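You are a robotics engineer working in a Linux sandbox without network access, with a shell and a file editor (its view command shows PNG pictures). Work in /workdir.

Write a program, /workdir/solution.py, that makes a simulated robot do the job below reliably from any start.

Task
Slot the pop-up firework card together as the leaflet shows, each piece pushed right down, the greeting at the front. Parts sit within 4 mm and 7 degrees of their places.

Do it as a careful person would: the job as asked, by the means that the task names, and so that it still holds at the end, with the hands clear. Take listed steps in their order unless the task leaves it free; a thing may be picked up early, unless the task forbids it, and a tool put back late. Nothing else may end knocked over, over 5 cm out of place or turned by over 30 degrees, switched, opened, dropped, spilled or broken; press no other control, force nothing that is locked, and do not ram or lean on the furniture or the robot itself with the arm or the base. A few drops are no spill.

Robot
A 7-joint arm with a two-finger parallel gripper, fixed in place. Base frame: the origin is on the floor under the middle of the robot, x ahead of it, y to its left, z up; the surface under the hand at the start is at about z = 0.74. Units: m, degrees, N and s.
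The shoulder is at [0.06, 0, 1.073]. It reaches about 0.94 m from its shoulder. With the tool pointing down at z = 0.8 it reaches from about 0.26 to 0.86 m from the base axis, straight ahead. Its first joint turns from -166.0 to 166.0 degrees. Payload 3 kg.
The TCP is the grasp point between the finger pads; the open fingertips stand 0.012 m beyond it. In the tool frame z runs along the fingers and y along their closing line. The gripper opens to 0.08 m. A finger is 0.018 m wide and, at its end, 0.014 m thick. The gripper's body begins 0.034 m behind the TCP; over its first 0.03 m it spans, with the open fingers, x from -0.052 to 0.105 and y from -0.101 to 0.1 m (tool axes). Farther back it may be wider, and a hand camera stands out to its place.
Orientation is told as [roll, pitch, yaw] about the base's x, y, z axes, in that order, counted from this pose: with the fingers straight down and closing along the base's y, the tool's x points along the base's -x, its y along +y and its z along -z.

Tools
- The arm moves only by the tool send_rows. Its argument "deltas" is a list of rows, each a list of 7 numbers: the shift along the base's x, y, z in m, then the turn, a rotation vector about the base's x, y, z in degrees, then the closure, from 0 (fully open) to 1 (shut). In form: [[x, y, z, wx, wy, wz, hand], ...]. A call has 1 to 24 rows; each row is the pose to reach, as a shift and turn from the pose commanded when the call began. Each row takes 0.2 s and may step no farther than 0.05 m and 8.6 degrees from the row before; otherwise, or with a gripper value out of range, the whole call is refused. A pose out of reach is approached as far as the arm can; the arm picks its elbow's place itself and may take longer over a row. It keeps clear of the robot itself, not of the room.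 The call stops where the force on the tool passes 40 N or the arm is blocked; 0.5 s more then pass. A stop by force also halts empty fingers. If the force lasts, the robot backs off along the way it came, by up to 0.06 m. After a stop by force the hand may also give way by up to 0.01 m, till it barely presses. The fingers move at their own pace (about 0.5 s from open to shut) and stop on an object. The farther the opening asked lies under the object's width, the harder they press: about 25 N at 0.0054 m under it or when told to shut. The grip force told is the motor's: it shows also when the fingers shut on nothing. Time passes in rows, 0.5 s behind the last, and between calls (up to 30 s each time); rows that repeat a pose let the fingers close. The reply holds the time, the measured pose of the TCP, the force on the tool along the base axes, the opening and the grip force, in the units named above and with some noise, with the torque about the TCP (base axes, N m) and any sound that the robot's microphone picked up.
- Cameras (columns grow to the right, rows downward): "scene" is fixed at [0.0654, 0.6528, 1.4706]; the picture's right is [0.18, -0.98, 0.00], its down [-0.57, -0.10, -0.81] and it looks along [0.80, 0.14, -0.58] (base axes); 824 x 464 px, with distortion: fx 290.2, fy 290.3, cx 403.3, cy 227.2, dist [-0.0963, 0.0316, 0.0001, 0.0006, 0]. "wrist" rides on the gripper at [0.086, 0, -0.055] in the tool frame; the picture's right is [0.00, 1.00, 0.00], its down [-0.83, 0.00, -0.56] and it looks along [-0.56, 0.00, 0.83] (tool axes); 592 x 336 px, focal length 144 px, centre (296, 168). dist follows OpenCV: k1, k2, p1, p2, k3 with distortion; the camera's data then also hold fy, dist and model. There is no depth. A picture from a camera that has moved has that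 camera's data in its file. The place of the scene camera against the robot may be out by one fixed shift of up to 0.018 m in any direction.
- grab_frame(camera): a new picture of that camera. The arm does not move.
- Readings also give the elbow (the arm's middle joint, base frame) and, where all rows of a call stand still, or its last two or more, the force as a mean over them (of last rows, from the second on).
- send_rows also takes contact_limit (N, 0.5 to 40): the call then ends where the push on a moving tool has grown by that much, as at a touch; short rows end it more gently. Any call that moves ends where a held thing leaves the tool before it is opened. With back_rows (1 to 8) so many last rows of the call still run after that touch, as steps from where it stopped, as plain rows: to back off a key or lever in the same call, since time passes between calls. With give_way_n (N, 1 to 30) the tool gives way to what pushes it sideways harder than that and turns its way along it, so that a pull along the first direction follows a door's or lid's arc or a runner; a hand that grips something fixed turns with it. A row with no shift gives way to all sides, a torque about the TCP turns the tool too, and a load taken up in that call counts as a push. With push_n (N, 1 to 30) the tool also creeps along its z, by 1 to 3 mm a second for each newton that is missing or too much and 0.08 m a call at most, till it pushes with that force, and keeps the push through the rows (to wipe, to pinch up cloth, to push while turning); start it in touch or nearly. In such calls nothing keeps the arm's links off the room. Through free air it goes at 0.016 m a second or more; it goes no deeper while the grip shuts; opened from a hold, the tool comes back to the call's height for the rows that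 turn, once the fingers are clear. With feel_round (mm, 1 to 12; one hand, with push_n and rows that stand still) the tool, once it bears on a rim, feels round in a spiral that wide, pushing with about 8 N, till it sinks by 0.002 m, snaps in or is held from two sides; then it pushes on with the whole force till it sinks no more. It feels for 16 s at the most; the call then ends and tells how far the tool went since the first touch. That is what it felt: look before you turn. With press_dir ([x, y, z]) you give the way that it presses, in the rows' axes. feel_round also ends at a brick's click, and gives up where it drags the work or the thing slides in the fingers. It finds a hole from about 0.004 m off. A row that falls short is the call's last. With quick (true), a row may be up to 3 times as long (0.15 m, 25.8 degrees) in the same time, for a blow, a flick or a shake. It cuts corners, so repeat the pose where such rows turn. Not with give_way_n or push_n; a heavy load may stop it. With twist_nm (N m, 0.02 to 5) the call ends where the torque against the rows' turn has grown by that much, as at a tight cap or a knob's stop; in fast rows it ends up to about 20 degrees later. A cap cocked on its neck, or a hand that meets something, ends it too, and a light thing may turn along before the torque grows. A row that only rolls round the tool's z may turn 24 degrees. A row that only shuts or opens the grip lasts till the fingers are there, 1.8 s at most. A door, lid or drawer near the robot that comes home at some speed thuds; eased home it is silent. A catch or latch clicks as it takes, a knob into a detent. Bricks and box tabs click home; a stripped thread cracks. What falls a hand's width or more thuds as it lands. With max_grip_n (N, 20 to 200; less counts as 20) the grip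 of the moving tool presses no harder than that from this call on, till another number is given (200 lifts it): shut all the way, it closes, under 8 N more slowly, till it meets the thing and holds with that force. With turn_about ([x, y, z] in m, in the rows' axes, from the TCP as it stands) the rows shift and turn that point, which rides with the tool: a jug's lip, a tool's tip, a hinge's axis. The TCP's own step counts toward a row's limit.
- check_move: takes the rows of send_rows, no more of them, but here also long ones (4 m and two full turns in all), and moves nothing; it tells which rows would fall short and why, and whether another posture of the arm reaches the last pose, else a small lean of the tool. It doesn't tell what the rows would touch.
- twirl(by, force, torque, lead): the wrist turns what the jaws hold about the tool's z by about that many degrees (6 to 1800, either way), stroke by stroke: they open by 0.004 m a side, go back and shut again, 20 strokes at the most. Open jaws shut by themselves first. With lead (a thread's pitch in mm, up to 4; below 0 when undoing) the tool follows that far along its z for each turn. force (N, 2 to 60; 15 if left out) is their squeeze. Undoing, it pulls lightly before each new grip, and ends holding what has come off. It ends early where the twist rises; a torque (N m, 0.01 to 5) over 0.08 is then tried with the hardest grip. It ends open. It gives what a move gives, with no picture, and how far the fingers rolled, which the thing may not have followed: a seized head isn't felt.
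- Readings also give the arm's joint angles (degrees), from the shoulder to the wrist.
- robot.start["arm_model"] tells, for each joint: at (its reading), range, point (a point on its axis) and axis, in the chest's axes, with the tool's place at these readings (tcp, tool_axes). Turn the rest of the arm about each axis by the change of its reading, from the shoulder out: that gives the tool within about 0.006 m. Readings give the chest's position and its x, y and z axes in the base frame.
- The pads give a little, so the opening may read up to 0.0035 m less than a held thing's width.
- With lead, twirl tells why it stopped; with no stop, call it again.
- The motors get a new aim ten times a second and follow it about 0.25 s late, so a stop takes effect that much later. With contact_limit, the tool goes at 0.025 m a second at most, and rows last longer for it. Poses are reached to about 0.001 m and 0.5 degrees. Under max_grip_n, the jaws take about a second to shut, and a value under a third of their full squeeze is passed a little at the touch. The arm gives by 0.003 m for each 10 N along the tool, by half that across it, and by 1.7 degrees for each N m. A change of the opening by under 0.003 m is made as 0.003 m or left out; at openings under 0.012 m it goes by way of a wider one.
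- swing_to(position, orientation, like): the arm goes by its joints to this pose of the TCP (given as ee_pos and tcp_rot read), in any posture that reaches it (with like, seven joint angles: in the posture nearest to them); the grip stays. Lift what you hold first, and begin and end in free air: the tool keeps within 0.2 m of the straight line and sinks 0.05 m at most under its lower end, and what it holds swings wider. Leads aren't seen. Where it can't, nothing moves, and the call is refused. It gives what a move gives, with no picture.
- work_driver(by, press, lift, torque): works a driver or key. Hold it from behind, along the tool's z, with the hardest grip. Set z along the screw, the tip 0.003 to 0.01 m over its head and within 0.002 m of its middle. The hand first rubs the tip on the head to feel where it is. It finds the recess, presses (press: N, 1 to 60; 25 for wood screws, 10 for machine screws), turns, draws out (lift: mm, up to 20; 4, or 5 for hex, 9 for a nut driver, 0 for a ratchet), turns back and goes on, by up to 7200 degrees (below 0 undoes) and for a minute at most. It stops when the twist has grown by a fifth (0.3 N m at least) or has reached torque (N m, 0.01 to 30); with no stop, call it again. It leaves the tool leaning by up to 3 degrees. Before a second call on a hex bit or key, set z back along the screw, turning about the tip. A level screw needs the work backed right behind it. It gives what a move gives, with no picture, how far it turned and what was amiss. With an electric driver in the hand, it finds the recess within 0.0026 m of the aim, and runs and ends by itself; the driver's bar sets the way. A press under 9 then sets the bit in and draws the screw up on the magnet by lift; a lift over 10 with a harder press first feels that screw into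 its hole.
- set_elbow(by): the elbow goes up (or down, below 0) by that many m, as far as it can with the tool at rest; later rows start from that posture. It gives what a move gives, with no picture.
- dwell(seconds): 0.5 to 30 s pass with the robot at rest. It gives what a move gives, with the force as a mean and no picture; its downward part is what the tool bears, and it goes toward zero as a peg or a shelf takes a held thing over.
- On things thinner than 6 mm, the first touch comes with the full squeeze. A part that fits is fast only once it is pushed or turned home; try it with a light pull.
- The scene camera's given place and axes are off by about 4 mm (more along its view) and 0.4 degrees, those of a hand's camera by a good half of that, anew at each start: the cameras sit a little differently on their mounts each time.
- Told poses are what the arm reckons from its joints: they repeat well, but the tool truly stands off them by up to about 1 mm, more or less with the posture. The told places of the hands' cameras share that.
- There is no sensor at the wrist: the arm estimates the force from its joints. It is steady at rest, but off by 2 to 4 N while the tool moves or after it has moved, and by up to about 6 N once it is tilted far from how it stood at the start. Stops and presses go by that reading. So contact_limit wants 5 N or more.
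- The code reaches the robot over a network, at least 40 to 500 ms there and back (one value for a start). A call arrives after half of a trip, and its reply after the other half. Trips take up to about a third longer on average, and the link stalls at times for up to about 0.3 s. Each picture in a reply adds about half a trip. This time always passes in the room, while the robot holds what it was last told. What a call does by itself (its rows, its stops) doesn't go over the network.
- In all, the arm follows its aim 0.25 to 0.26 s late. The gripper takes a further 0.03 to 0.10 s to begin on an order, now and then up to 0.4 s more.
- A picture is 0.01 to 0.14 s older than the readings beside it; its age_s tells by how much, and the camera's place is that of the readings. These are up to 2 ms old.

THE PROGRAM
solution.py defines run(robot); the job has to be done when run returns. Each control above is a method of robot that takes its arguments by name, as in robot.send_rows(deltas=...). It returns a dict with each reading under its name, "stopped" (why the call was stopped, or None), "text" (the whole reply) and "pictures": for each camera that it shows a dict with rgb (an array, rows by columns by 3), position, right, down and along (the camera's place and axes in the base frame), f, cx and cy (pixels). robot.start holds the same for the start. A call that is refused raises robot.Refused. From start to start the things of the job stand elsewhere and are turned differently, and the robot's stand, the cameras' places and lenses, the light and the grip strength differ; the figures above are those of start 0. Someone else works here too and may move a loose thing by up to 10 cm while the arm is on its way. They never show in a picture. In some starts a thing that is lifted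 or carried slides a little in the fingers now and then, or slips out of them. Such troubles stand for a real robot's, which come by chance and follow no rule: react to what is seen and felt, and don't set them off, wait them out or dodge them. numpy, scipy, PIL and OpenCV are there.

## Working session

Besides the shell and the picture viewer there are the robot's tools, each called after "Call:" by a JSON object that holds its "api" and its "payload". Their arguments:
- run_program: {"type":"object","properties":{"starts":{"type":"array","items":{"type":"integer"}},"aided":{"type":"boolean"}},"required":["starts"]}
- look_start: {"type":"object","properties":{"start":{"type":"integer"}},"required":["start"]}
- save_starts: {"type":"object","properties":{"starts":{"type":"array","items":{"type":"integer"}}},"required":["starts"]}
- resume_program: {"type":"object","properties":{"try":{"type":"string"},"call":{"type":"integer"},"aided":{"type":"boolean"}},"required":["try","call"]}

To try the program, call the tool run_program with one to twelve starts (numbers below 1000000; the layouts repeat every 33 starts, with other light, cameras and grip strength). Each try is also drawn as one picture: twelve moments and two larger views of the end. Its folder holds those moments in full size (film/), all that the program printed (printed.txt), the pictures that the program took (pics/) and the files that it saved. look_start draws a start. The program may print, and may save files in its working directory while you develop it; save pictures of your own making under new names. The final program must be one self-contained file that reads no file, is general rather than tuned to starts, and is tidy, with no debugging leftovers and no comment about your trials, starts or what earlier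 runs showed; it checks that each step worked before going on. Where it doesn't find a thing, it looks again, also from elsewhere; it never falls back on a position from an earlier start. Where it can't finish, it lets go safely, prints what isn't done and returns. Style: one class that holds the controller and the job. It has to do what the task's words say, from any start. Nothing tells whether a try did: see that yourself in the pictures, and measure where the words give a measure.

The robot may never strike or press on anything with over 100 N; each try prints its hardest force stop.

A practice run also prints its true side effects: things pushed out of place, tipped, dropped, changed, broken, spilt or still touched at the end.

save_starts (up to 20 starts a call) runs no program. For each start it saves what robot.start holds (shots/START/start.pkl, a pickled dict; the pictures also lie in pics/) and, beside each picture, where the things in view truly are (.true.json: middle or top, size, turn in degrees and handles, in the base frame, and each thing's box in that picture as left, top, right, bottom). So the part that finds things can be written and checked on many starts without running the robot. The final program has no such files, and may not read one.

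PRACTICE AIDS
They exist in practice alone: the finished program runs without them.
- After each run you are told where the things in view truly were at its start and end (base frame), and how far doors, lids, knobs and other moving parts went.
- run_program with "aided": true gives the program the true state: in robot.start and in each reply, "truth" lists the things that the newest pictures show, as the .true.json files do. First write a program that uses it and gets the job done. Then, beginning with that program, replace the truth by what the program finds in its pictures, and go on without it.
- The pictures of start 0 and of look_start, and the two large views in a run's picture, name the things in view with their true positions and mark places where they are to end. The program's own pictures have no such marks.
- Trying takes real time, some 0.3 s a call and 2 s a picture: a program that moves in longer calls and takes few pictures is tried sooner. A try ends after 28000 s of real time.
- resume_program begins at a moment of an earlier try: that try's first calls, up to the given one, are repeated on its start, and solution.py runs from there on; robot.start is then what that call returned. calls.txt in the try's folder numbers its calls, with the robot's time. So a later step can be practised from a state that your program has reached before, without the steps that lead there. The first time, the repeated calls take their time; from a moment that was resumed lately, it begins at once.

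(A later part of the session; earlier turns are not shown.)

Call:
{"api": "resume_program", "payload": {"try": "runs/007_start6", "call": 321, "aided": true}}

```text
start 6: the program ran to its end; ended at 434 s after 83 calls; force stops 0; side effects: none; picture: runs/008_start6/film.png
truly, at the start (base frame, m): pop-up card base middle [0.57, 0.3, 0.765], turned 146.0 degrees; slotted card strut middle [0.68, 0.161, 0.763], turned 33.0 degrees; slotted card strut middle [0.713, 0.111, 0.763], turned 33.0 degrees; slotted card strut middle [0.746, 0.061, 0.763], turned 33.0 degrees; short firework cut-out middle [0.316, 0.445, 0.781], turned -38.0 degrees; short firework cut-out middle [0.368, 0.405, 0.781], turned -38.0 degrees; short firework cut-out middle [0.264, 0.486, 0.781], turned -38.0 degrees; medium firework cut-out middle [0.414, 0.464, 0.794], turned -38.0 degrees; medium firework cut-out middle [0.31, 0.545, 0.794], turned -38.0 degrees; medium firework cut-out middle [0.362, 0.504, 0.794], turned -38.0 degrees; tall firework cut-out middle [0.358, 0.606, 0.807], turned -38.0 degrees; tall firework cut-out middle [0.462, 0.524, 0.807], turned -38.0 degrees; tall firework cut-out middle [0.41, 0.565, 0.807], turned -38.0 degrees; night sky backdrop middle [0.815, 0.178, 0.818], turned -57.0 degrees; cut-out board middle [0.362, 0.504, 0.751], turned -38.0 degrees; pop-up card leaflet middle [0.792, 0.538, 0.873], turned -57.0 degrees
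truly, at the end (base frame, m): pop-up card base middle [0.57, 0.3, 0.765], turned -62.0 degrees; slotted card strut middle [0.552, 0.335, 0.776], turned 28.0 degrees; slotted card strut middle [0.571, 0.3, 0.776], turned 28.0 degrees; slotted card strut middle [0.589, 0.265, 0.776], turned 28.0 degrees; short firework cut-out middle [0.517, 0.317, 0.798], turned -62.0 degrees; short firework cut-out middle [0.536, 0.282, 0.798], turned -62.0 degrees; short firework cut-out middle [0.554, 0.248, 0.798], turned -62.0 degrees; medium firework cut-out middle [0.541, 0.326, 0.811], turned -62.0 degrees; medium firework cut-out middle [0.559, 0.294, 0.811], turned -62.0 degrees; medium firework cut-out middle [0.578, 0.259, 0.811], turned -62.0 degrees; tall firework cut-out middle [0.561, 0.346, 0.824], turned -62.0 degrees; tall firework cut-out middle [0.58, 0.31, 0.824], turned -62.0 degrees; tall firework cut-out middle [0.599, 0.275, 0.824], turned -62.0 degrees; night sky backdrop middle [0.605, 0.318, 0.835], turned -62.0 degrees; strut board middle [0.7, 0.101, 0.751], turned -57.0 degrees; pop-up card leaflet middle [0.792, 0.538, 0.873], turned -57.0 degrees
/5   -4,+0/5   -4,+1/5   [0]
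v2 -0,-0/0   -2,+0/5   +0,+0/0   -3,-0/5   -0,+0/0   -0,-2/4   -4,-0/5   -4,+0/5   -4,+1/5   [0]
   0.001 0.001 [-0.3, 0.1, 0.9]
   0 0.0 [-0.6, 0.1, 0.1]
   -0.001 -0.0005 [-0.6, -0.1, 1.2]
   -0.002 -0.0006 [-0.7, 0.0, 2.7]
   -0.003 -0.0008 [-0.7, 0.2, 4.4]
   -0.004 -0.0008 [-0.3, 0.1, 6.6]
w1-1a -3,+0/7   -2,+0/5   +0,+0/0   -4,-0/7   -0,+0/0   -0,-2/4   -1,-1/1   -4,+0/5   -4,+1/5   [0]
w1-1b +2,-0/5   -0,+0/0   +0,+0/0   +3,-1/5   +4,+1/5   -0,-2/4   -4,-0/5   -4,+0/5   -4,+1/5   [0]
   0.001 0.0014 [0.0, 0.6, 1.1]
   0 0.0004 [0.3, 0.5, 1.9]
   -0.001 -0.0002 [0.4, 0.4, 2.4]
   -0.002 -0.0004 [0.3, 0.5, 4.0]
w10a +2,-0/5   -0,+0/0   +0,+0/0   +3,-1/5   -0,+0/0   -0,-2/4   -4,-0/5   -1,+1/0   -4,+0/4   [0]
w10b +2,-0/5   -0,+0/0   +0,+0/0   +3,-1/5   -0,+0/0   -0,-2/4   -4,-0/5   -4,+0/5   -4,+1/5   [0]
   0.001 0.0011 [0.1, -0.6, 0.0]
   0 -0.0001 [0.0, -0.6, 0.3]
   -0.001 -0.0005 [0.1, -0.4, 2.0]
   -0.002 -0.0006 [0.1, -0.3, 3.1]
   -0.003 -0.0007 [0.0, -0.3, 4.9]
w11a +2,-0/5   -0,+0/0   -2,+0/4   +3,-1/5   -0,+0/0   -4,-2/7   -4,-0/5   -4,+0/5   -1,+1/1   [0]
w11b +2,-0/5   -0,+0/0   -2,+0/5   +3,-1/5   -0,+0/0   -3,-3/7   -4,-0/5   -4,+0/5   -4,+1/5   [0]
   0.001 0.001 [0.0, -0.5, 0.4]
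   0 0.0002 [-0.3, -0.7, 0.9]
   -0.001 -0.0001 [-0.5, -0.6, 2.9]
   -0.002 -0.0003 [-0.6, -0.5, 5.1]
w01a +2,-0/5   -0,+0/0   -3,+1/6   +3,-1/5   -0,+0/0   -1,-0/2   -4,-0/5   -4,+0/5   -5,+1/6   [0]
w01b +2,-0/5   -0,+0/0   -2,+0/5   +3,-1/5   -0,+0/0   -0,+1/0   -4,-0/5   -4,+0/5   -4,+1/5   [0]
   0.001 0.0009 [0.2, -0.5, 1.4]
   0 0.0006 [-0.2, -0.9, 2.8]
   -0.001 0.0005 [-0.1, -1.0, 4.0]
   -0.002 0.0003 [-0.6, -1.3, 5.6]
w00a +2,-0/5   -0,+0/0   -2,+0/5   +3,-1/5   -0,+0/0   -0,+1/0   -4,-0/5   -4,+0/5   -4,+1/5   [0]
w00b +2,-0/5   -0,+0/0   -2,+0/5   +3,-1/5   -0,+0/0   -0,+1/0   -4,-0/5   -4,+0/5   -4,+1/5   [0]
   0.001 0.0009 [0.2, -0.4, 0.8]
   0 0.0003 [0.1, -0.7, 1.5]
   -0.001 0.0001 [0.2, -0.8, 3.0]
   -0.002 0.0 [0.2, -0.9, 4.9]
w-1-1a +0,+1/1   -0,+0/0   -3,+1/5   +3,-1/5   -0,+0/0   -0,+1/0   -5,-0/5   -4,+0/5   -4,+1/5   [0]
w-1-1b -0,-0/0   -0,+0/0   -2,+0/5   +3,-1/5   -0,+0/0   -0,+1/0   -5,+0/5   -4,+0/5   -4,+1/5   [0]
x0 -0,-0/0   -0,+0/0   -2,+0/5   +3,-1/5   -0,+0/0   -0,+1/0   -5,+0/5   -4,+0/5   -4,+1/5   [0]
x1 -0,-0/0   -0,+0/0   -2,+0/5   +3,-1/5   -0,+0/0   -0,+1/0   -5,+0/5   -4,+0/5   -4,+1/5   [0]
x2 -0,-0/0   -0,+0/0   -2,+0/5   +3,-1/5   -0,+0/0   -0,+1/0   -5,+0/5   -4,+0/5   -4,+1/5   [0]
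```

```bash
cd /workdir; python3 -c "import mujoco" ; cat > tmp/ortho.py <<'E'
import cv2, numpy as np, pickle, sys
sys.path.insert(0,'tmp'); from tab import things
ims=[]
res=0.004
X,Y=np.meshgrid(np.arange(1.2,0.15,-res),np.arange(0.9,-0.3,-res),indexing='ij')
for s in range(33):
    d=pickle.load(open(f'shots/{s}/start.pkl','rb')); p=d['pictures']['scene']
    c,sn=(1,0) if s not in (13,29) else (np.cos(-0.7),np.sin(-0.7))
    P=np.stack([c*X-sn*Y,sn*X+c*Y,0*X+0.74],-1)-p['position']
    z=P@p['along']; x=P@p['right']/z; y=P@p['down']/z; r=x*x+y*y; k=1+p['dist'][0]*r+p['dist'][1]*r*r
    u=p['f']*x*k+p['cx']; v=p['fy']*y*k+p['cy']; u[z<0.05]=-1
    im=cv2.remap(p['rgb'][:,:,::-1].copy(),u.astype('f'),v.astype('f'),cv2.INTER_LINEAR)
    cv2.putText(im,str(s),(5,25),0,0.8,(0,0,255),2)
    ims.append(im)
ims+=[ims[0]*0]*3
cv2.imwrite('tmp/m.png',np.vstack([np.hstack(ims[i*6:i*6+6]) for i in range(6)]))
E
python3 tmp/ortho.py
```

```text
(no output)
```

View /workdir/tmp/m.png

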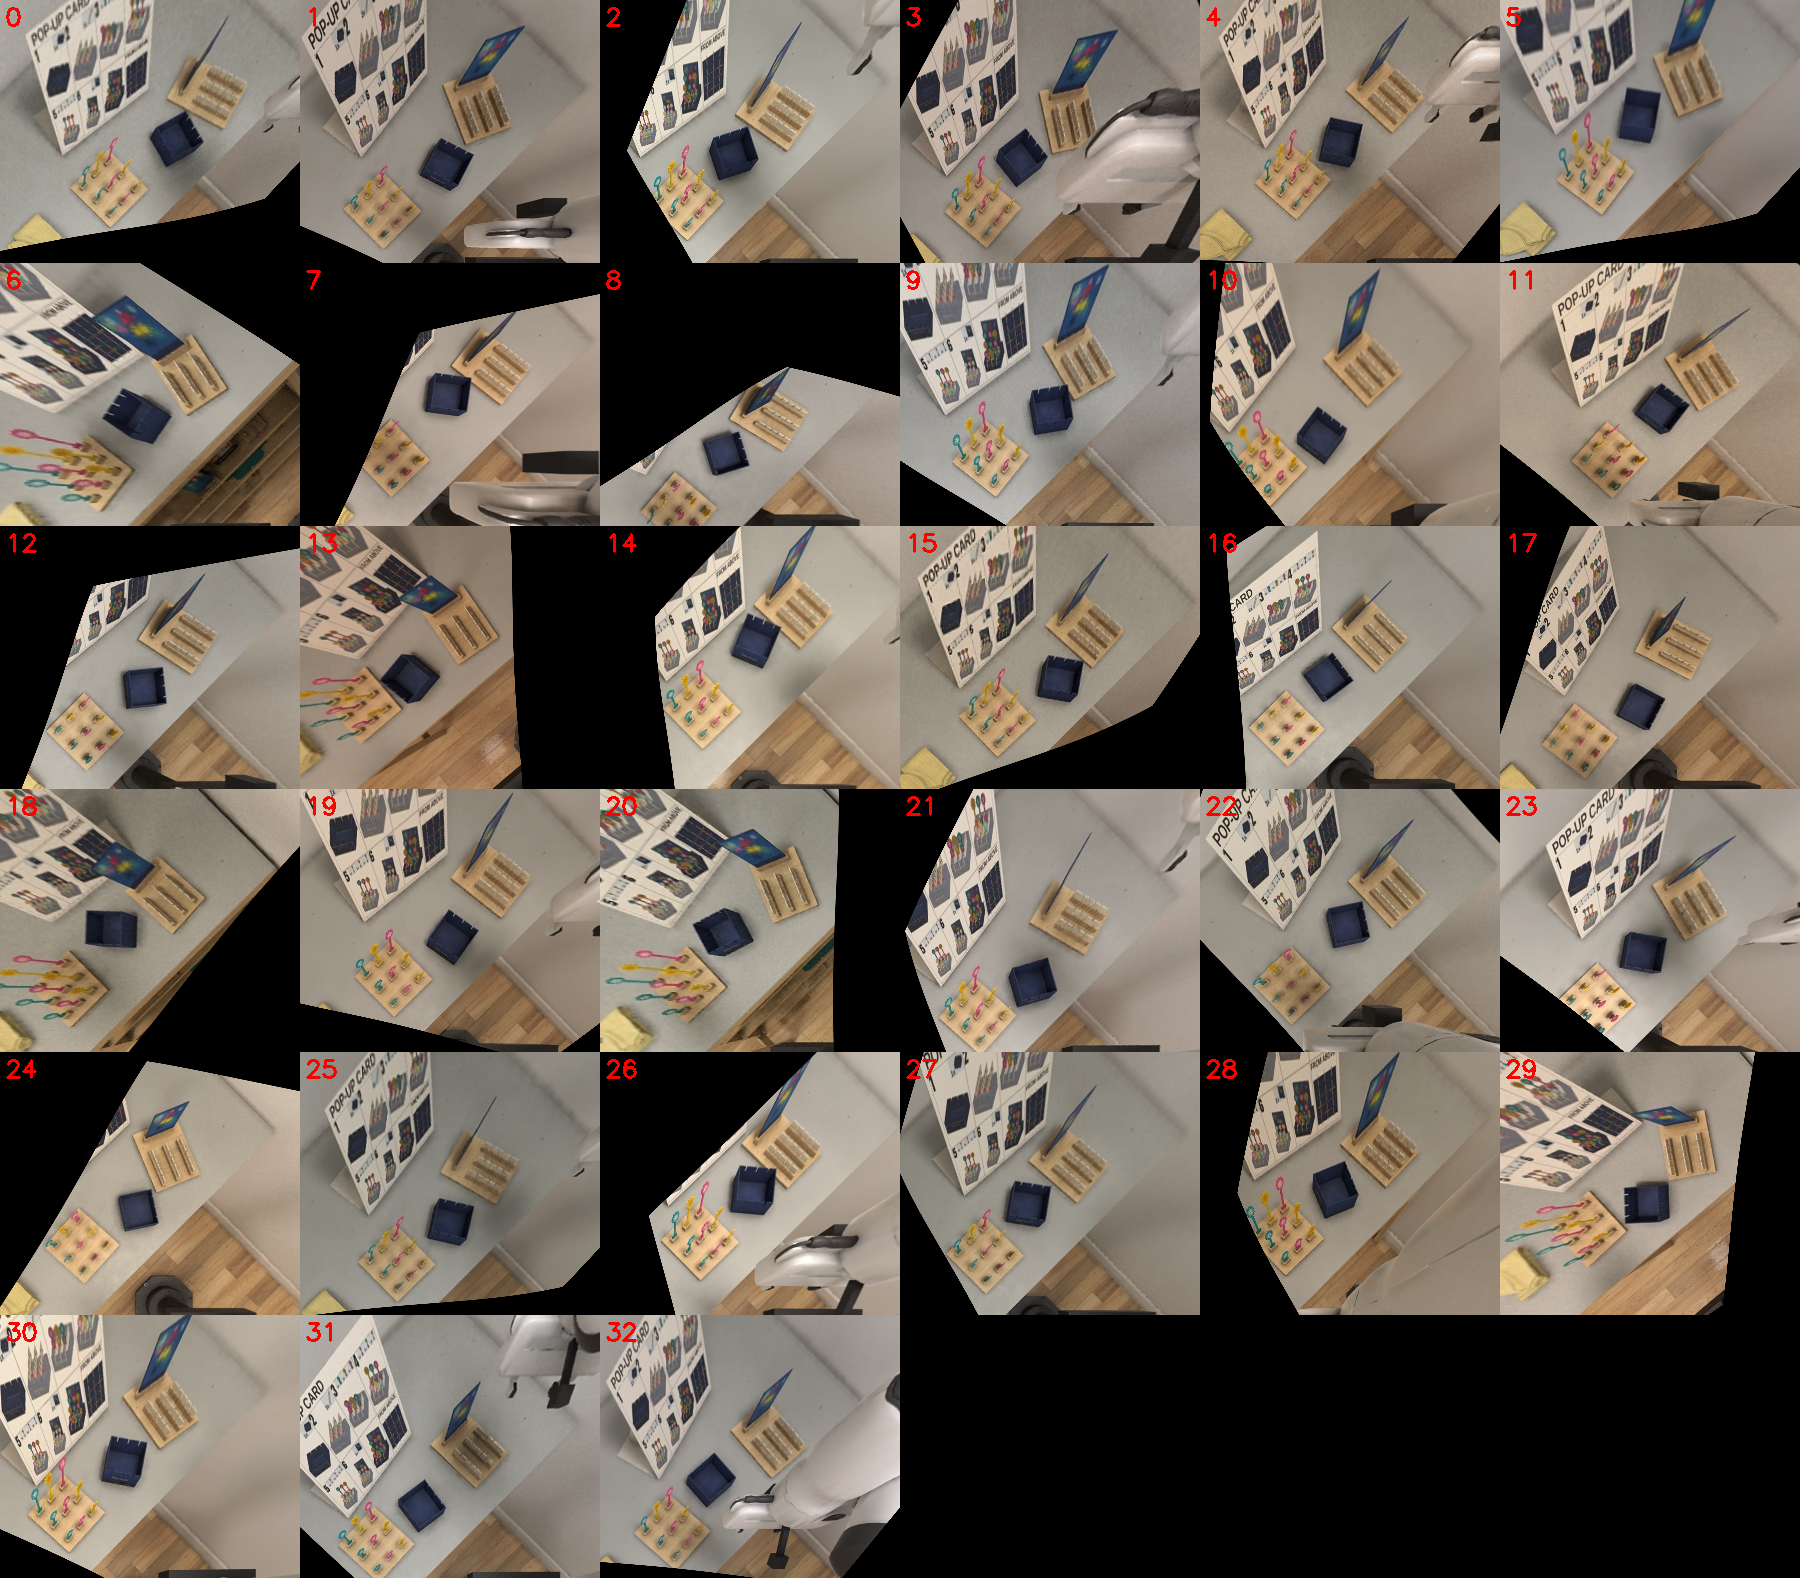

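```bash
cd /workdir; cat > tmp/zoom.py <<'E'
import cv2,pickle,numpy as np,sys
def rect(f,origin,ax,ay,w,h,res=0.1,gain=1.3):
    p=pickle.load(open(f,'rb'))
    a,b=np.meshgrid(np.arange(-w,w,res),np.arange(h[1],h[0],-res))
    P=np.array(origin)+(a[...,None]*ax+b[...,None]*ay)*1e-3-p['position']
    z=P@p['along']; u=p['f']*(P@p['right'])/z+p['cx']-.5; v=p['f']*(P@p['down'])/z+p['cy']-.5
    im=cv2.remap(p['rgb'][:,:,::-1].copy(),u.astype('f'),v.astype('f'),cv2.INTER_CUBIC)
    im=cv2.convertScaleAbs(im,alpha=gain)
    for t in range(int(np.ceil(-w/5))*5,int(w),5): cv2.line(im,(int((t+w)/res),0),(int((t+w)/res),20 if t%10 else 40),(0,0,255),1 if t else 3)
    for t in range(int(np.ceil(h[0]/5))*5,int(h[1]),5):
        y=int((h[1]-t)/res); cv2.line(im,(0,y),(20 if t%10 else 40,y),(0,0,255),1)
        if t%10==0: cv2.putText(im,str(t),(42,y+5),0,0.5,(0,0,255),1)
    return im
def dirv(a): return np.array([np.cos(np.radians(a)),np.sin(np.radians(a)),0])
if __name__=='__main__':
    up=np.array([0,0,1.])
    a=rect('runs/005_start6/c3.pkl',[0.316,0.445,0.749],dirv(-38),up,25,(-10,95))
    b=rect('runs/007_start6/q0h.pkl',[0.414,0.464,0.749],dirv(-38),up,25,(-10,95))
    c=rect('runs/007_start6/q1a.pkl',[0.414,0.464,0.749],dirv(-38),up,25,(-10,95))
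    cv2.imwrite('tmp/m.png',np.hstack([a,b,c]))
E
python3 tmp/zoom.py
```

```text
(no output)
```

View /workdir/tmp/m.png

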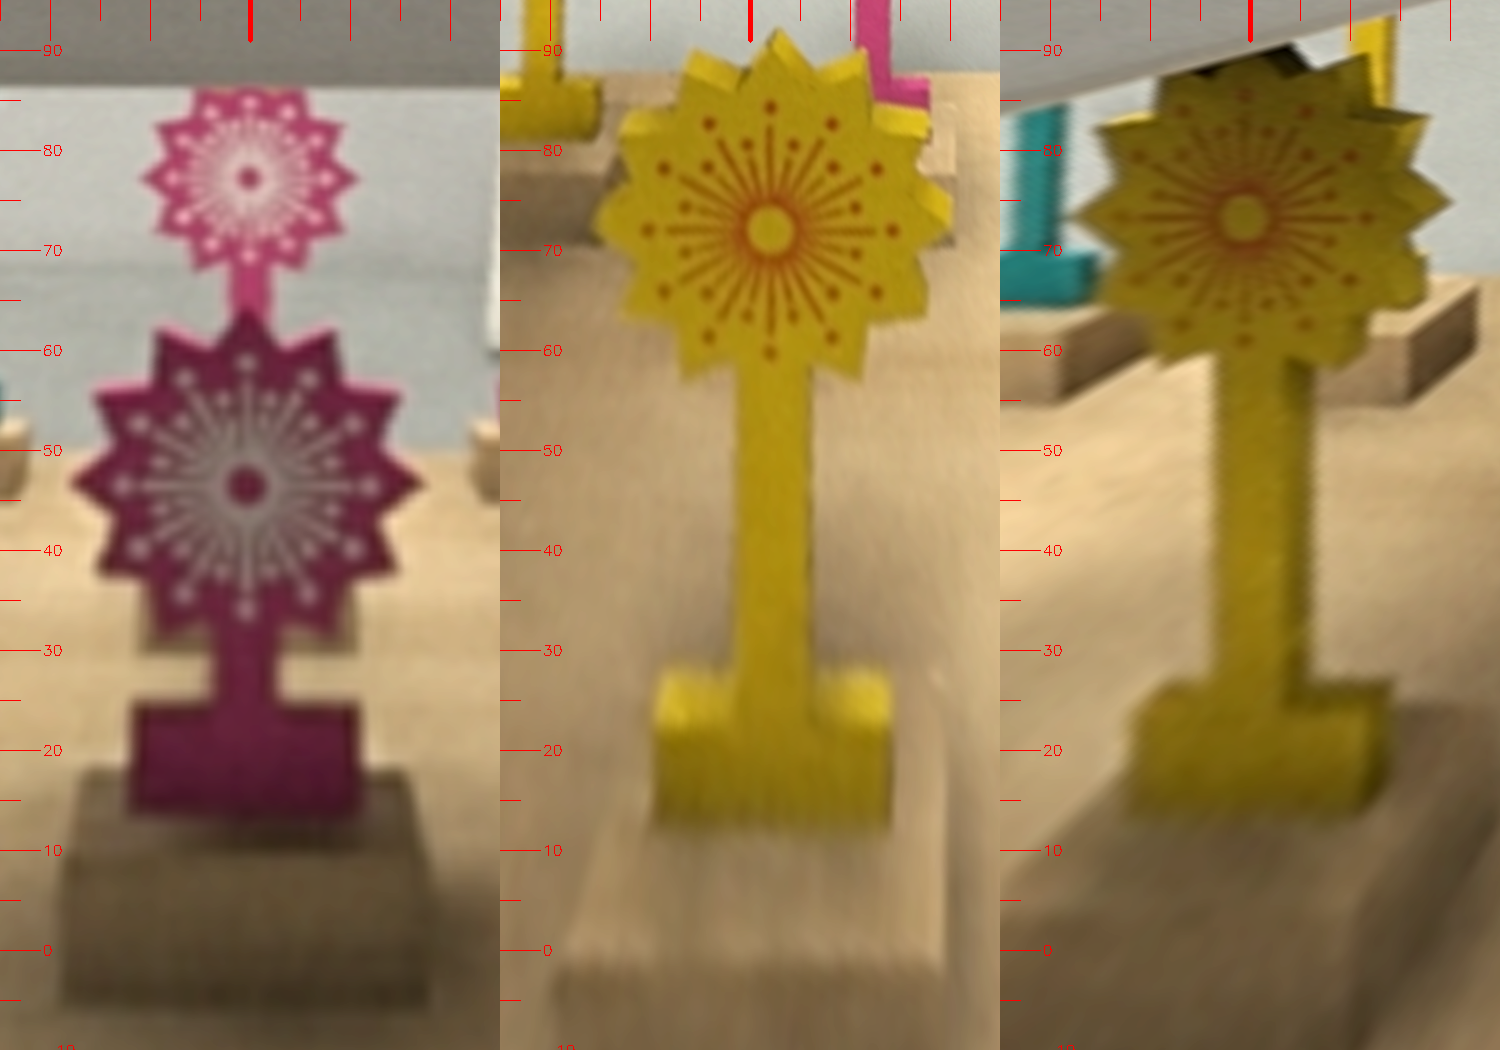

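```bash
cd /workdir; ls; ls tmp runs shots | head -100; cat tmp/lib.py; cat tmp/show.py; cat tmp/tab.py; cat tmp/zoom.py
```

```text
pics
runs
shots
solution.py
start0
tmp
runs:
002_start1
004_start6
005_start6
006_start6
007_start6
008_start6

shots:
0
1
10
11
12
13
14
15
16
17
18
19
2
20
21
22
23
24
25
26
27
28
29
3
30
31
32
33
34
35
4
5
6
7
8
9

tmp:
lean.py
lib.py
m.png
mont.py
ortho.py
show.py
tab.py
zoom.py
import numpy as np, pickle
from scipy.spatial.transform import Rotation as Rot
FLIP=np.diag([-1.,1,-1])
def rpy(a): return Rot.from_euler('xyz',a,degrees=True)
class Arm:
    def __init__(s,robot):
        s.r=robot; s.last=robot.start; s.g=0.0; s.n=0
        s.p=np.array(s.last['ee_pos']); s.R=rpy(s.last['tcp_rot'])
    def sync(s):
        s.p=np.array(s.last['ee_pos']); s.R=rpy(s.last['tcp_rot'])
    def go(s,p,R=None,g=None,step=0.04,turn=7,hold=0,**kw):
        p=np.array(p,float); R=s.R if R is None else R
        if g is not None: s.g=g
        d=p-s.p; w=(R*s.R.inv()).as_rotvec(degrees=True)
        n=max(1,int(np.ceil(max(np.linalg.norm(d)/step,np.linalg.norm(w)/turn))))
        k=0
        while k<n:
            m=min(24-hold,n-k)
            rows=[[*(d*i/n),*(w*i/n),s.g] for i in range(1,m+1)]
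            k+=m
            if k==n: rows+=[rows[-1]]*hold
            s.last=s.r.send_rows(deltas=[[float(x) for x in r] for r in rows],**kw)
            if s.last['stopped']:
                print('STOP',s.last['text']); s.sync(); return False
        s.p=p; s.R=R
        if np.linalg.norm(p-s.last["ee_pos"])>0.012: print("SHORT",p,s.last["text"]); s.sync()
        return True
    def snap(s,name,cam='wrist'):
        o=s.r.grab_frame(camera=cam)
        pic=dict(o['pictures'][cam]); pic['ee']=s.last['ee_pos']; pic['rot']=s.last['tcp_rot']; pic['truth']=o.get('truth'); pic['gap']=s.last['finger_gap']
        pickle.dump(pic,open(name+'.pkl','wb'))
        return pic
    def camat(s,c,yaw,down):
        # camera at c, looking along yaw, `down` degrees below horizontal
        R=Rot.from_euler('z',yaw,degrees=True)*Rot.from_euler('y',-(55.9-down),degrees=True)
        return np.array(c)-R.apply(FLIP@np.array([0.086,0,-0.055])),R
import cv2, numpy as np, pickle, sys
def show(files,out,scale=2,cols=2,crop=None):
    ims=[]
    for f in files:
        im=pickle.load(open(f,'rb'))['rgb'][:,:,::-1] if f.endswith('pkl') else cv2.imread(f)
        if crop: im=im[crop[1]:crop[3],crop[0]:crop[2]]
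        im=cv2.resize(im,None,fx=scale,fy=scale,interpolation=cv2.INTER_CUBIC)
        cv2.putText(im,f.split('/')[-1][:-4],(5,20),0,0.6,(0,0,255),2)
        ims.append(im)
    while len(ims)%cols: ims.append(ims[0]*0)
    cv2.imwrite(out,np.vstack([np.hstack(ims[i:i+cols]) for i in range(0,len(ims),cols)]))
if __name__=='__main__':
    crop=None
    a=sys.argv[1:]
    if ',' in a[2]: crop=[int(x) for x in a.pop(2).split(',')]
    show(a[2:],'/workdir/tmp/m.png',float(a[0]),int(a[1]),crop)
import cv2, numpy as np, pickle, json,sys
def things(s):
    th={}
    for c in ('scene','wrist'):
        for t in json.load(open(f'/workdir/shots/{s}/pics/000_{c}.true.json'))['things']:
            th[(t['name'],tuple(t['centre']))]=t
    T={}
    for k,t in th.items(): T.setdefault(k[0],[]).append(t)
    return T
if __name__=='__main__':
  S=np.array([0.06,0])
  for s in range(33):
    T=things(s)
    k=T['night sky backdrop'][0]; y=np.radians(k['yaw']); u=np.array([np.cos(y),np.sin(y)]); n=np.array([-u[1],u[0]])
    K=np.array(k['centre'][:2]); 
    st=[np.array(t['centre'][:2]) for t in T['slotted card strut']]
    B=np.array(T['pop-up card base'][0]['centre'][:2])
    tall=[np.array(t['centre'][:2]) for t in T['tall firework cut-out']]
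    o=f"{s:2d} bd plane {n@(K-S):.3f} side {u@(K-S):.3f} dist {np.linalg.norm(K-S):.3f} tilt{k['tilt']} strutmax {max(np.linalg.norm(x-S) for x in st):.3f} base {np.linalg.norm(B-S):.3f} tall {max(np.linalg.norm(x-S) for x in tall):.3f} rel {n@(K-st[1]):.4f} {u@(K-st[1]):.4f} base-rack {u@(B-st[1]):.3f} {n@(B-st[1]):.3f}"
    if 'strut board' in T: t=T['strut board'][0]; c=np.array(t['centre'][:2]); o+=f" {t['size']} {t['yaw']-k['yaw']} {n@(c-st[1]):.4f} {u@(c-st[1]):.4f} {t['foot_top_z']}"
    print(o)
import cv2,pickle,numpy as np,sys
def rect(f,origin,ax,ay,w,h,res=0.1,gain=1.3):
    p=pickle.load(open(f,'rb'))
    a,b=np.meshgrid(np.arange(-w,w,res),np.arange(h[1],h[0],-res))
    P=np.array(origin)+(a[...,None]*ax+b[...,None]*ay)*1e-3-p['position']
    z=P@p['along']; u=p['f']*(P@p['right'])/z+p['cx']-.5; v=p['f']*(P@p['down'])/z+p['cy']-.5
    im=cv2.remap(p['rgb'][:,:,::-1].copy(),u.astype('f'),v.astype('f'),cv2.INTER_CUBIC)
    im=cv2.convertScaleAbs(im,alpha=gain)
    for t in range(int(np.ceil(-w/5))*5,int(w),5): cv2.line(im,(int((t+w)/res),0),(int((t+w)/res),20 if t%10 else 40),(0,0,255),1 if t else 3)
    for t in range(int(np.ceil(h[0]/5))*5,int(h[1]),5):
        y=int((h[1]-t)/res); cv2.line(im,(0,y),(20 if t%10 else 40,y),(0,0,255),1)
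        if t%10==0: cv2.putText(im,str(t),(42,y+5),0,0.5,(0,0,255),1)
    return im
def dirv(a): return np.array([np.cos(np.radians(a)),np.sin(np.radians(a)),0])
if __name__=='__main__':
    up=np.array([0,0,1.])
    a=rect('runs/005_start6/c3.pkl',[0.316,0.445,0.749],dirv(-38),up,25,(-10,95))
    b=rect('runs/007_start6/q0h.pkl',[0.414,0.464,0.749],dirv(-38),up,25,(-10,95))
    c=rect('runs/007_start6/q1a.pkl',[0.414,0.464,0.749],dirv(-38),up,25,(-10,95))
    cv2.imwrite('tmp/m.png',np.hstack([a,b,c]))
```

```bash
cd /workdir; cat solution.py; ls shots/0 shots/0/pics; python3 -c "
import json
print(open('shots/6/pics/000_scene.true.json').read()[:5000])"
```

```text
import numpy as np, pickle
from scipy.spatial.transform import Rotation as Rot
FLIP=np.diag([-1.,1,-1])
def rpy(a): return Rot.from_euler('xyz',a,degrees=True)
class Arm:
    def __init__(s,robot):
        s.r=robot; s.last=robot.start; s.g=0.0; s.n=0
        s.p=np.array(s.last['ee_pos']); s.R=rpy(s.last['tcp_rot'])
    def sync(s):
        s.p=np.array(s.last['ee_pos']); s.R=rpy(s.last['tcp_rot'])
    def go(s,p,R=None,g=None,step=0.04,turn=7,hold=0,**kw):
        p=np.array(p,float); R=s.R if R is None else R
        if g is not None: s.g=g
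        d=p-s.p; w=(R*s.R.inv()).as_rotvec(degrees=True)
        n=max(1,int(np.ceil(max(np.linalg.norm(d)/step,np.linalg.norm(w)/turn))))
        k=0
        while k<n:
            m=min(24-hold,n-k)
            rows=[[*(d*i/n),*(w*i/n),s.g] for i in range(1,m+1)]
            k+=m
            if k==n: rows+=[rows[-1]]*hold
            s.last=s.r.send_rows(deltas=[[float(x) for x in r] for r in rows],**kw)
            if s.last['stopped']:
                print('STOP',s.last['text']); s.sync(); return False
        s.p=p; s.R=R
        if np.linalg.norm(p-s.last["ee_pos"])>0.012: print("SHORT",p,s.last["text"]); s.sync()
        return True
    def snap(s,name,cam='wrist'):
        o=s.r.grab_frame(camera=cam)
        pic=dict(o['pictures'][cam]); pic['ee']=s.last['ee_pos']; pic['rot']=s.last['tcp_rot']; pic['truth']=o.get('truth'); pic['gap']=s.last['finger_gap']
        pickle.dump(pic,open(name+'.pkl','wb'))
        return pic
    def camat(s,c,yaw,down):
        # camera at c, looking along yaw, `down` degrees below horizontal
        R=Rot.from_euler('z',yaw,degrees=True)*Rot.from_euler('y',-(55.9-down),degrees=True)
        return np.array(c)-R.apply(FLIP@np.array([0.086,0,-0.055])),R
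def dirv(a): return np.array([np.cos(np.radians(a)),np.sin(np.radians(a)),0])
def Z(a): return Rot.from_euler('z',a,degrees=True)
def run(robot):
    a=Arm(robot)
    up=np.array([0,0,1.]); G=lambda w:1-w/0.08
    B=np.array([0.5703,0.3,0]); by=-62
    def state(n):
        p=a.snap(n); o={}
        for t in p['truth']:
            if 'firework' in t['name']:
                d=np.array(t['centre'])-B; x,y=d@dirv(-62)*1e3,d@dirv(28)*1e3
                c=round(x/40); r=round((y+13)/26); o[r,c]=(x-40*c,y+13-26*r,t['tilt'])
        print(n,' '.join('%+.0f,%+.0f/%d  '%o[k] for k in sorted(o)),[t['tilt'] for t in p['truth'] if 'backd' in t['name']]); return o
    a.go(a.p+up*0.08,g=1)
    for n,(y,z,dn) in enumerate([(-0.12,0.96,62),(-0.09,0.97,70),(-0.03,1.02,80)]):
        p,R=a.camat(B+dirv(28)*y+up*z,28,dn); a.g=0; a.go(p,R,hold=1); o=state(f'v{n}')
    a.g=1
    for r,c in [(1,-1),(1,0),(1,1),(0,1),(0,0),(-1,-1)]:
        x,y,t=o[r,c]; h=0.0895+0.026*r; k=(h-0.012)/(h/2-0.012)*0.9
        P=B+dirv(by)*0.04*c+dirv(by+90)*(-0.013+0.026*r)+up*(0.766+h)
        off=(dirv(by)*x+dirv(by+90)*y)*1e-3*k
        R=Z(28)*Rot.from_euler('y',-15 if r<1 else 0,degrees=True)
        tip=R.apply([0,0,0.012])
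        a.go(P+off+tip+up*0.04,R); a.go(P+off+tip+up*0.005,hold=1); f0=a.last['wrist_force'][2]
        for dz in (0.001,0,-0.001,-0.002,-0.003,-0.004):
            a.go(P+off+tip+up*dz,hold=1); print('  ',dz,round(a.last['ee_pos'][2]-tip[2]-P[2],4),a.last['wrist_force'])
            if a.last['wrist_force'][2]-f0>4: break
        a.go(a.p-off,step=0.001,hold=1); state(f'w{r}{c}a')
        a.go(a.p+up*0.008,step=0.001); a.go(a.p+up*0.04); o=state(f'w{r}{c}b')
    a.go(a.p+up*0.08)
    for n,(y,z,dn) in enumerate([(-0.12,0.96,62),(-0.09,0.97,70),(-0.03,1.02,80)]):
        p,R=a.camat(B+dirv(28)*y+up*z,28,dn); a.g=0; a.go(p,R,hold=1); o=state(f'x{n}')
shots/0:
pics
start.pkl

shots/0/pics:
000_scene.json
000_scene.png
000_scene.true.json
000_wrist.json
000_wrist.png
000_wrist.true.json
{"time_s": 0.0, "things": [{"name": "pop-up card base", "centre": [0.57, 0.3, 0.765], "size": [0.133, 0.125, 0.05], "yaw": 146.0, "tilt": 0, "foot_top_z": [0.74, 0.79], "box": [565, 191, 629, 237]}, {"name": "slotted card strut", "centre": [0.68, 0.161, 0.763], "size": [0.137, 0.003, 0.028], "yaw": 33.0, "tilt": 0, "foot_top_z": [0.749, 0.777], "box": [628, 238, 667, 252]}, {"name": "slotted card strut", "centre": [0.713, 0.111, 0.763], "size": [0.137, 0.003, 0.028], "yaw": 33.0, "tilt": 0, "foot_top_z": [0.749, 0.777], "box": [647, 252, 687, 267]}, {"name": "slotted card strut", "centre": [0.746, 0.061, 0.763], "size": [0.137, 0.003, 0.028], "yaw": 33.0, "tilt": 0, "foot_top_z": [0.749, 0.777], "box": [667, 267, 709, 284]}, {"name": "short firework cut-out", "centre": [0.316, 0.445, 0.781], "size": [0.035, 0.003, 0.064], "yaw": -38.0, "tilt": 0, "foot_top_z": [0.749, 0.812], "box": [513, 167, 522, 181]}, {"name": "short firework cut-out", "centre": [0.368, 0.405, 0.781], "size": [0.035, 0.003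, 0.064], "yaw": -38.0, "tilt": 0, "foot_top_z": [0.749, 0.812], "box": [528, 174, 537, 188]}, {"name": "short firework cut-out", "centre": [0.264, 0.486, 0.781], "size": [0.035, 0.003, 0.064], "yaw": -38.0, "tilt": 0, "foot_top_z": [0.749, 0.812], "box": [499, 160, 507, 173]}, {"name": "medium firework cut-out", "centre": [0.414, 0.464, 0.794], "size": [0.035, 0.003, 0.09], "yaw": -38.0, "tilt": 0, "foot_top_z": [0.749, 0.838], "box": [540, 162, 552, 183]}, {"name": "medium firework cut-out", "centre": [0.31, 0.545, 0.794], "size": [0.035, 0.003, 0.09], "yaw": -38.0, "tilt": 0, "foot_top_z": [0.749, 0.838], "box": [512, 149, 522, 168]}, {"name": "medium firework cut-out", "centre": [0.362, 0.504, 0.794], "size": [0.035, 0.003, 0.09], "yaw": -38.0, "tilt": 0, "foot_top_z": [0.749, 0.838], "box": [526, 155, 536, 175]}, {"name": "tall firework cut-out", "centre": [0.358, 0.606, 0.807], "size": [0.035, 0.003, 0.116], "yaw": -38.0, "tilt": 2, "foot_top_z": [0.749, 0.865], "box": [524, 138, 536, 163]}, {"name": "tall firework cut-out", "centre": [0.462, 0.524, 0.807], "size": [0.035, 0.003, 0.116], "yaw": -38.0, "tilt": 2, "foot_top_z": [0.749, 0.865], "box": [552, 150, 567, 177]}, {"name": "tall firework cut-out", "centre": [0.41, 0.565, 0.807], "size": [0.035, 0.003, 0.116], "yaw": -38.0, "tilt": 2, "foot_top_z": [0.749, 0.865], "box": [538, 144, 551, 171]}, {"name": "night sky backdrop", "centre": [0.815, 0.178, 0.818], "size": [0.121, 0.003, 0.138], "yaw": -57.0, "tilt": 2, "foot_top_z": [0.749, 0.887], "box": [678, 203, 754, 268]}, {"name": "cut-out board", "centre": [0.362, 0.504, 0.751], "size": [0.21, 0.22, 0.023], "yaw": -38.0, "tilt": 0, "foot_top_z": [0.74, 0.763], "box": [487, 160, 569, 200]}, {"name": "pop-up card leaflet", "centre": [0.792, 0.538, 0.873], "size":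 [0.42, 0.193, 0.265], "yaw": -57.0, "tilt": 0, "foot_top_z": [0.74, 1.005], "box": [584, 101, 774, 232]}]}
```

```bash
cd /workdir; python3 tmp/show.py 1.5 2 runs/008_start6/v0.pkl runs/008_start6/v1.pkl runs/008_start6/v2.pkl runs/008_start6/x1.pkl; cat runs/008_start6/printed.txt | tail -80
```

```text
v0 -0,-0/0   -2,+0/5   +0,+0/0   -3,-0/5   -0,+0/0   -0,-2/4   -4,-0/5   -4,+0/5   -4,+1/5   [0]
v1 -0,-0/0   -2,+0/5   +0,+0/0   -3,-0/5   -0,+0/0   -0,-2/4   -4,-0/5   -4,+0/5   -4,+1/5   [0]
v2 -0,-0/0   -2,+0/5   +0,+0/0   -3,-0/5   -0,+0/0   -0,-2/4   -4,-0/5   -4,+0/5   -4,+1/5   [0]
   0.001 0.001 [-0.3, 0.1, 0.9]
   0 0.0 [-0.6, 0.1, 0.1]
   -0.001 -0.0005 [-0.6, -0.1, 1.2]
   -0.002 -0.0006 [-0.7, 0.0, 2.7]
   -0.003 -0.0008 [-0.7, 0.2, 4.4]
   -0.004 -0.0008 [-0.3, 0.1, 6.6]
w1-1a -3,+0/7   -2,+0/5   +0,+0/0   -4,-0/7   -0,+0/0   -0,-2/4   -1,-1/1   -4,+0/5   -4,+1/5   [0]
w1-1b +2,-0/5   -0,+0/0   +0,+0/0   +3,-1/5   +4,+1/5   -0,-2/4   -4,-0/5   -4,+0/5   -4,+1/5   [0]
   0.001 0.0014 [0.0, 0.6, 1.1]
   0 0.0004 [0.3, 0.5, 1.9]
   -0.001 -0.0002 [0.4, 0.4, 2.4]
   -0.002 -0.0004 [0.3, 0.5, 4.0]
w10a +2,-0/5   -0,+0/0   +0,+0/0   +3,-1/5   -0,+0/0   -0,-2/4   -4,-0/5   -1,+1/0   -4,+0/4   [0]
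w10b +2,-0/5   -0,+0/0   +0,+0/0   +3,-1/5   -0,+0/0   -0,-2/4   -4,-0/5   -4,+0/5   -4,+1/5   [0]
   0.001 0.0011 [0.1, -0.6, 0.0]
   0 -0.0001 [0.0, -0.6, 0.3]
   -0.001 -0.0005 [0.1, -0.4, 2.0]
   -0.002 -0.0006 [0.1, -0.3, 3.1]
   -0.003 -0.0007 [0.0, -0.3, 4.9]
w11a +2,-0/5   -0,+0/0   -2,+0/4   +3,-1/5   -0,+0/0   -4,-2/7   -4,-0/5   -4,+0/5   -1,+1/1   [0]
w11b +2,-0/5   -0,+0/0   -2,+0/5   +3,-1/5   -0,+0/0   -3,-3/7   -4,-0/5   -4,+0/5   -4,+1/5   [0]
   0.001 0.001 [0.0, -0.5, 0.4]
   0 0.0002 [-0.3, -0.7, 0.9]
   -0.001 -0.0001 [-0.5, -0.6, 2.9]
   -0.002 -0.0003 [-0.6, -0.5, 5.1]
w01a +2,-0/5   -0,+0/0   -3,+1/6   +3,-1/5   -0,+0/0   -1,-0/2   -4,-0/5   -4,+0/5   -5,+1/6   [0]
w01b +2,-0/5   -0,+0/0   -2,+0/5   +3,-1/5   -0,+0/0   -0,+1/0   -4,-0/5   -4,+0/5   -4,+1/5   [0]
   0.001 0.0009 [0.2, -0.5, 1.4]
   0 0.0006 [-0.2, -0.9, 2.8]
   -0.001 0.0005 [-0.1, -1.0, 4.0]
   -0.002 0.0003 [-0.6, -1.3, 5.6]
w00a +2,-0/5   -0,+0/0   -2,+0/5   +3,-1/5   -0,+0/0   -0,+1/0   -4,-0/5   -4,+0/5   -4,+1/5   [0]
w00b +2,-0/5   -0,+0/0   -2,+0/5   +3,-1/5   -0,+0/0   -0,+1/0   -4,-0/5   -4,+0/5   -4,+1/5   [0]
   0.001 0.0009 [0.2, -0.4, 0.8]
   0 0.0003 [0.1, -0.7, 1.5]
   -0.001 0.0001 [0.2, -0.8, 3.0]
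   -0.002 0.0 [0.2, -0.9, 4.9]
w-1-1a +0,+1/1   -0,+0/0   -3,+1/5   +3,-1/5   -0,+0/0   -0,+1/0   -5,-0/5   -4,+0/5   -4,+1/5   [0]
w-1-1b -0,-0/0   -0,+0/0   -2,+0/5   +3,-1/5   -0,+0/0   -0,+1/0   -5,+0/5   -4,+0/5   -4,+1/5   [0]
x0 -0,-0/0   -0,+0/0   -2,+0/5   +3,-1/5   -0,+0/0   -0,+1/0   -5,+0/5   -4,+0/5   -4,+1/5   [0]
x1 -0,-0/0   -0,+0/0   -2,+0/5   +3,-1/5   -0,+0/0   -0,+1/0   -5,+0/5   -4,+0/5   -4,+1/5   [0]
x2 -0,-0/0   -0,+0/0   -2,+0/5   +3,-1/5   -0,+0/0   -0,+1/0   -5,+0/5   -4,+0/5   -4,+1/5   [0]
```

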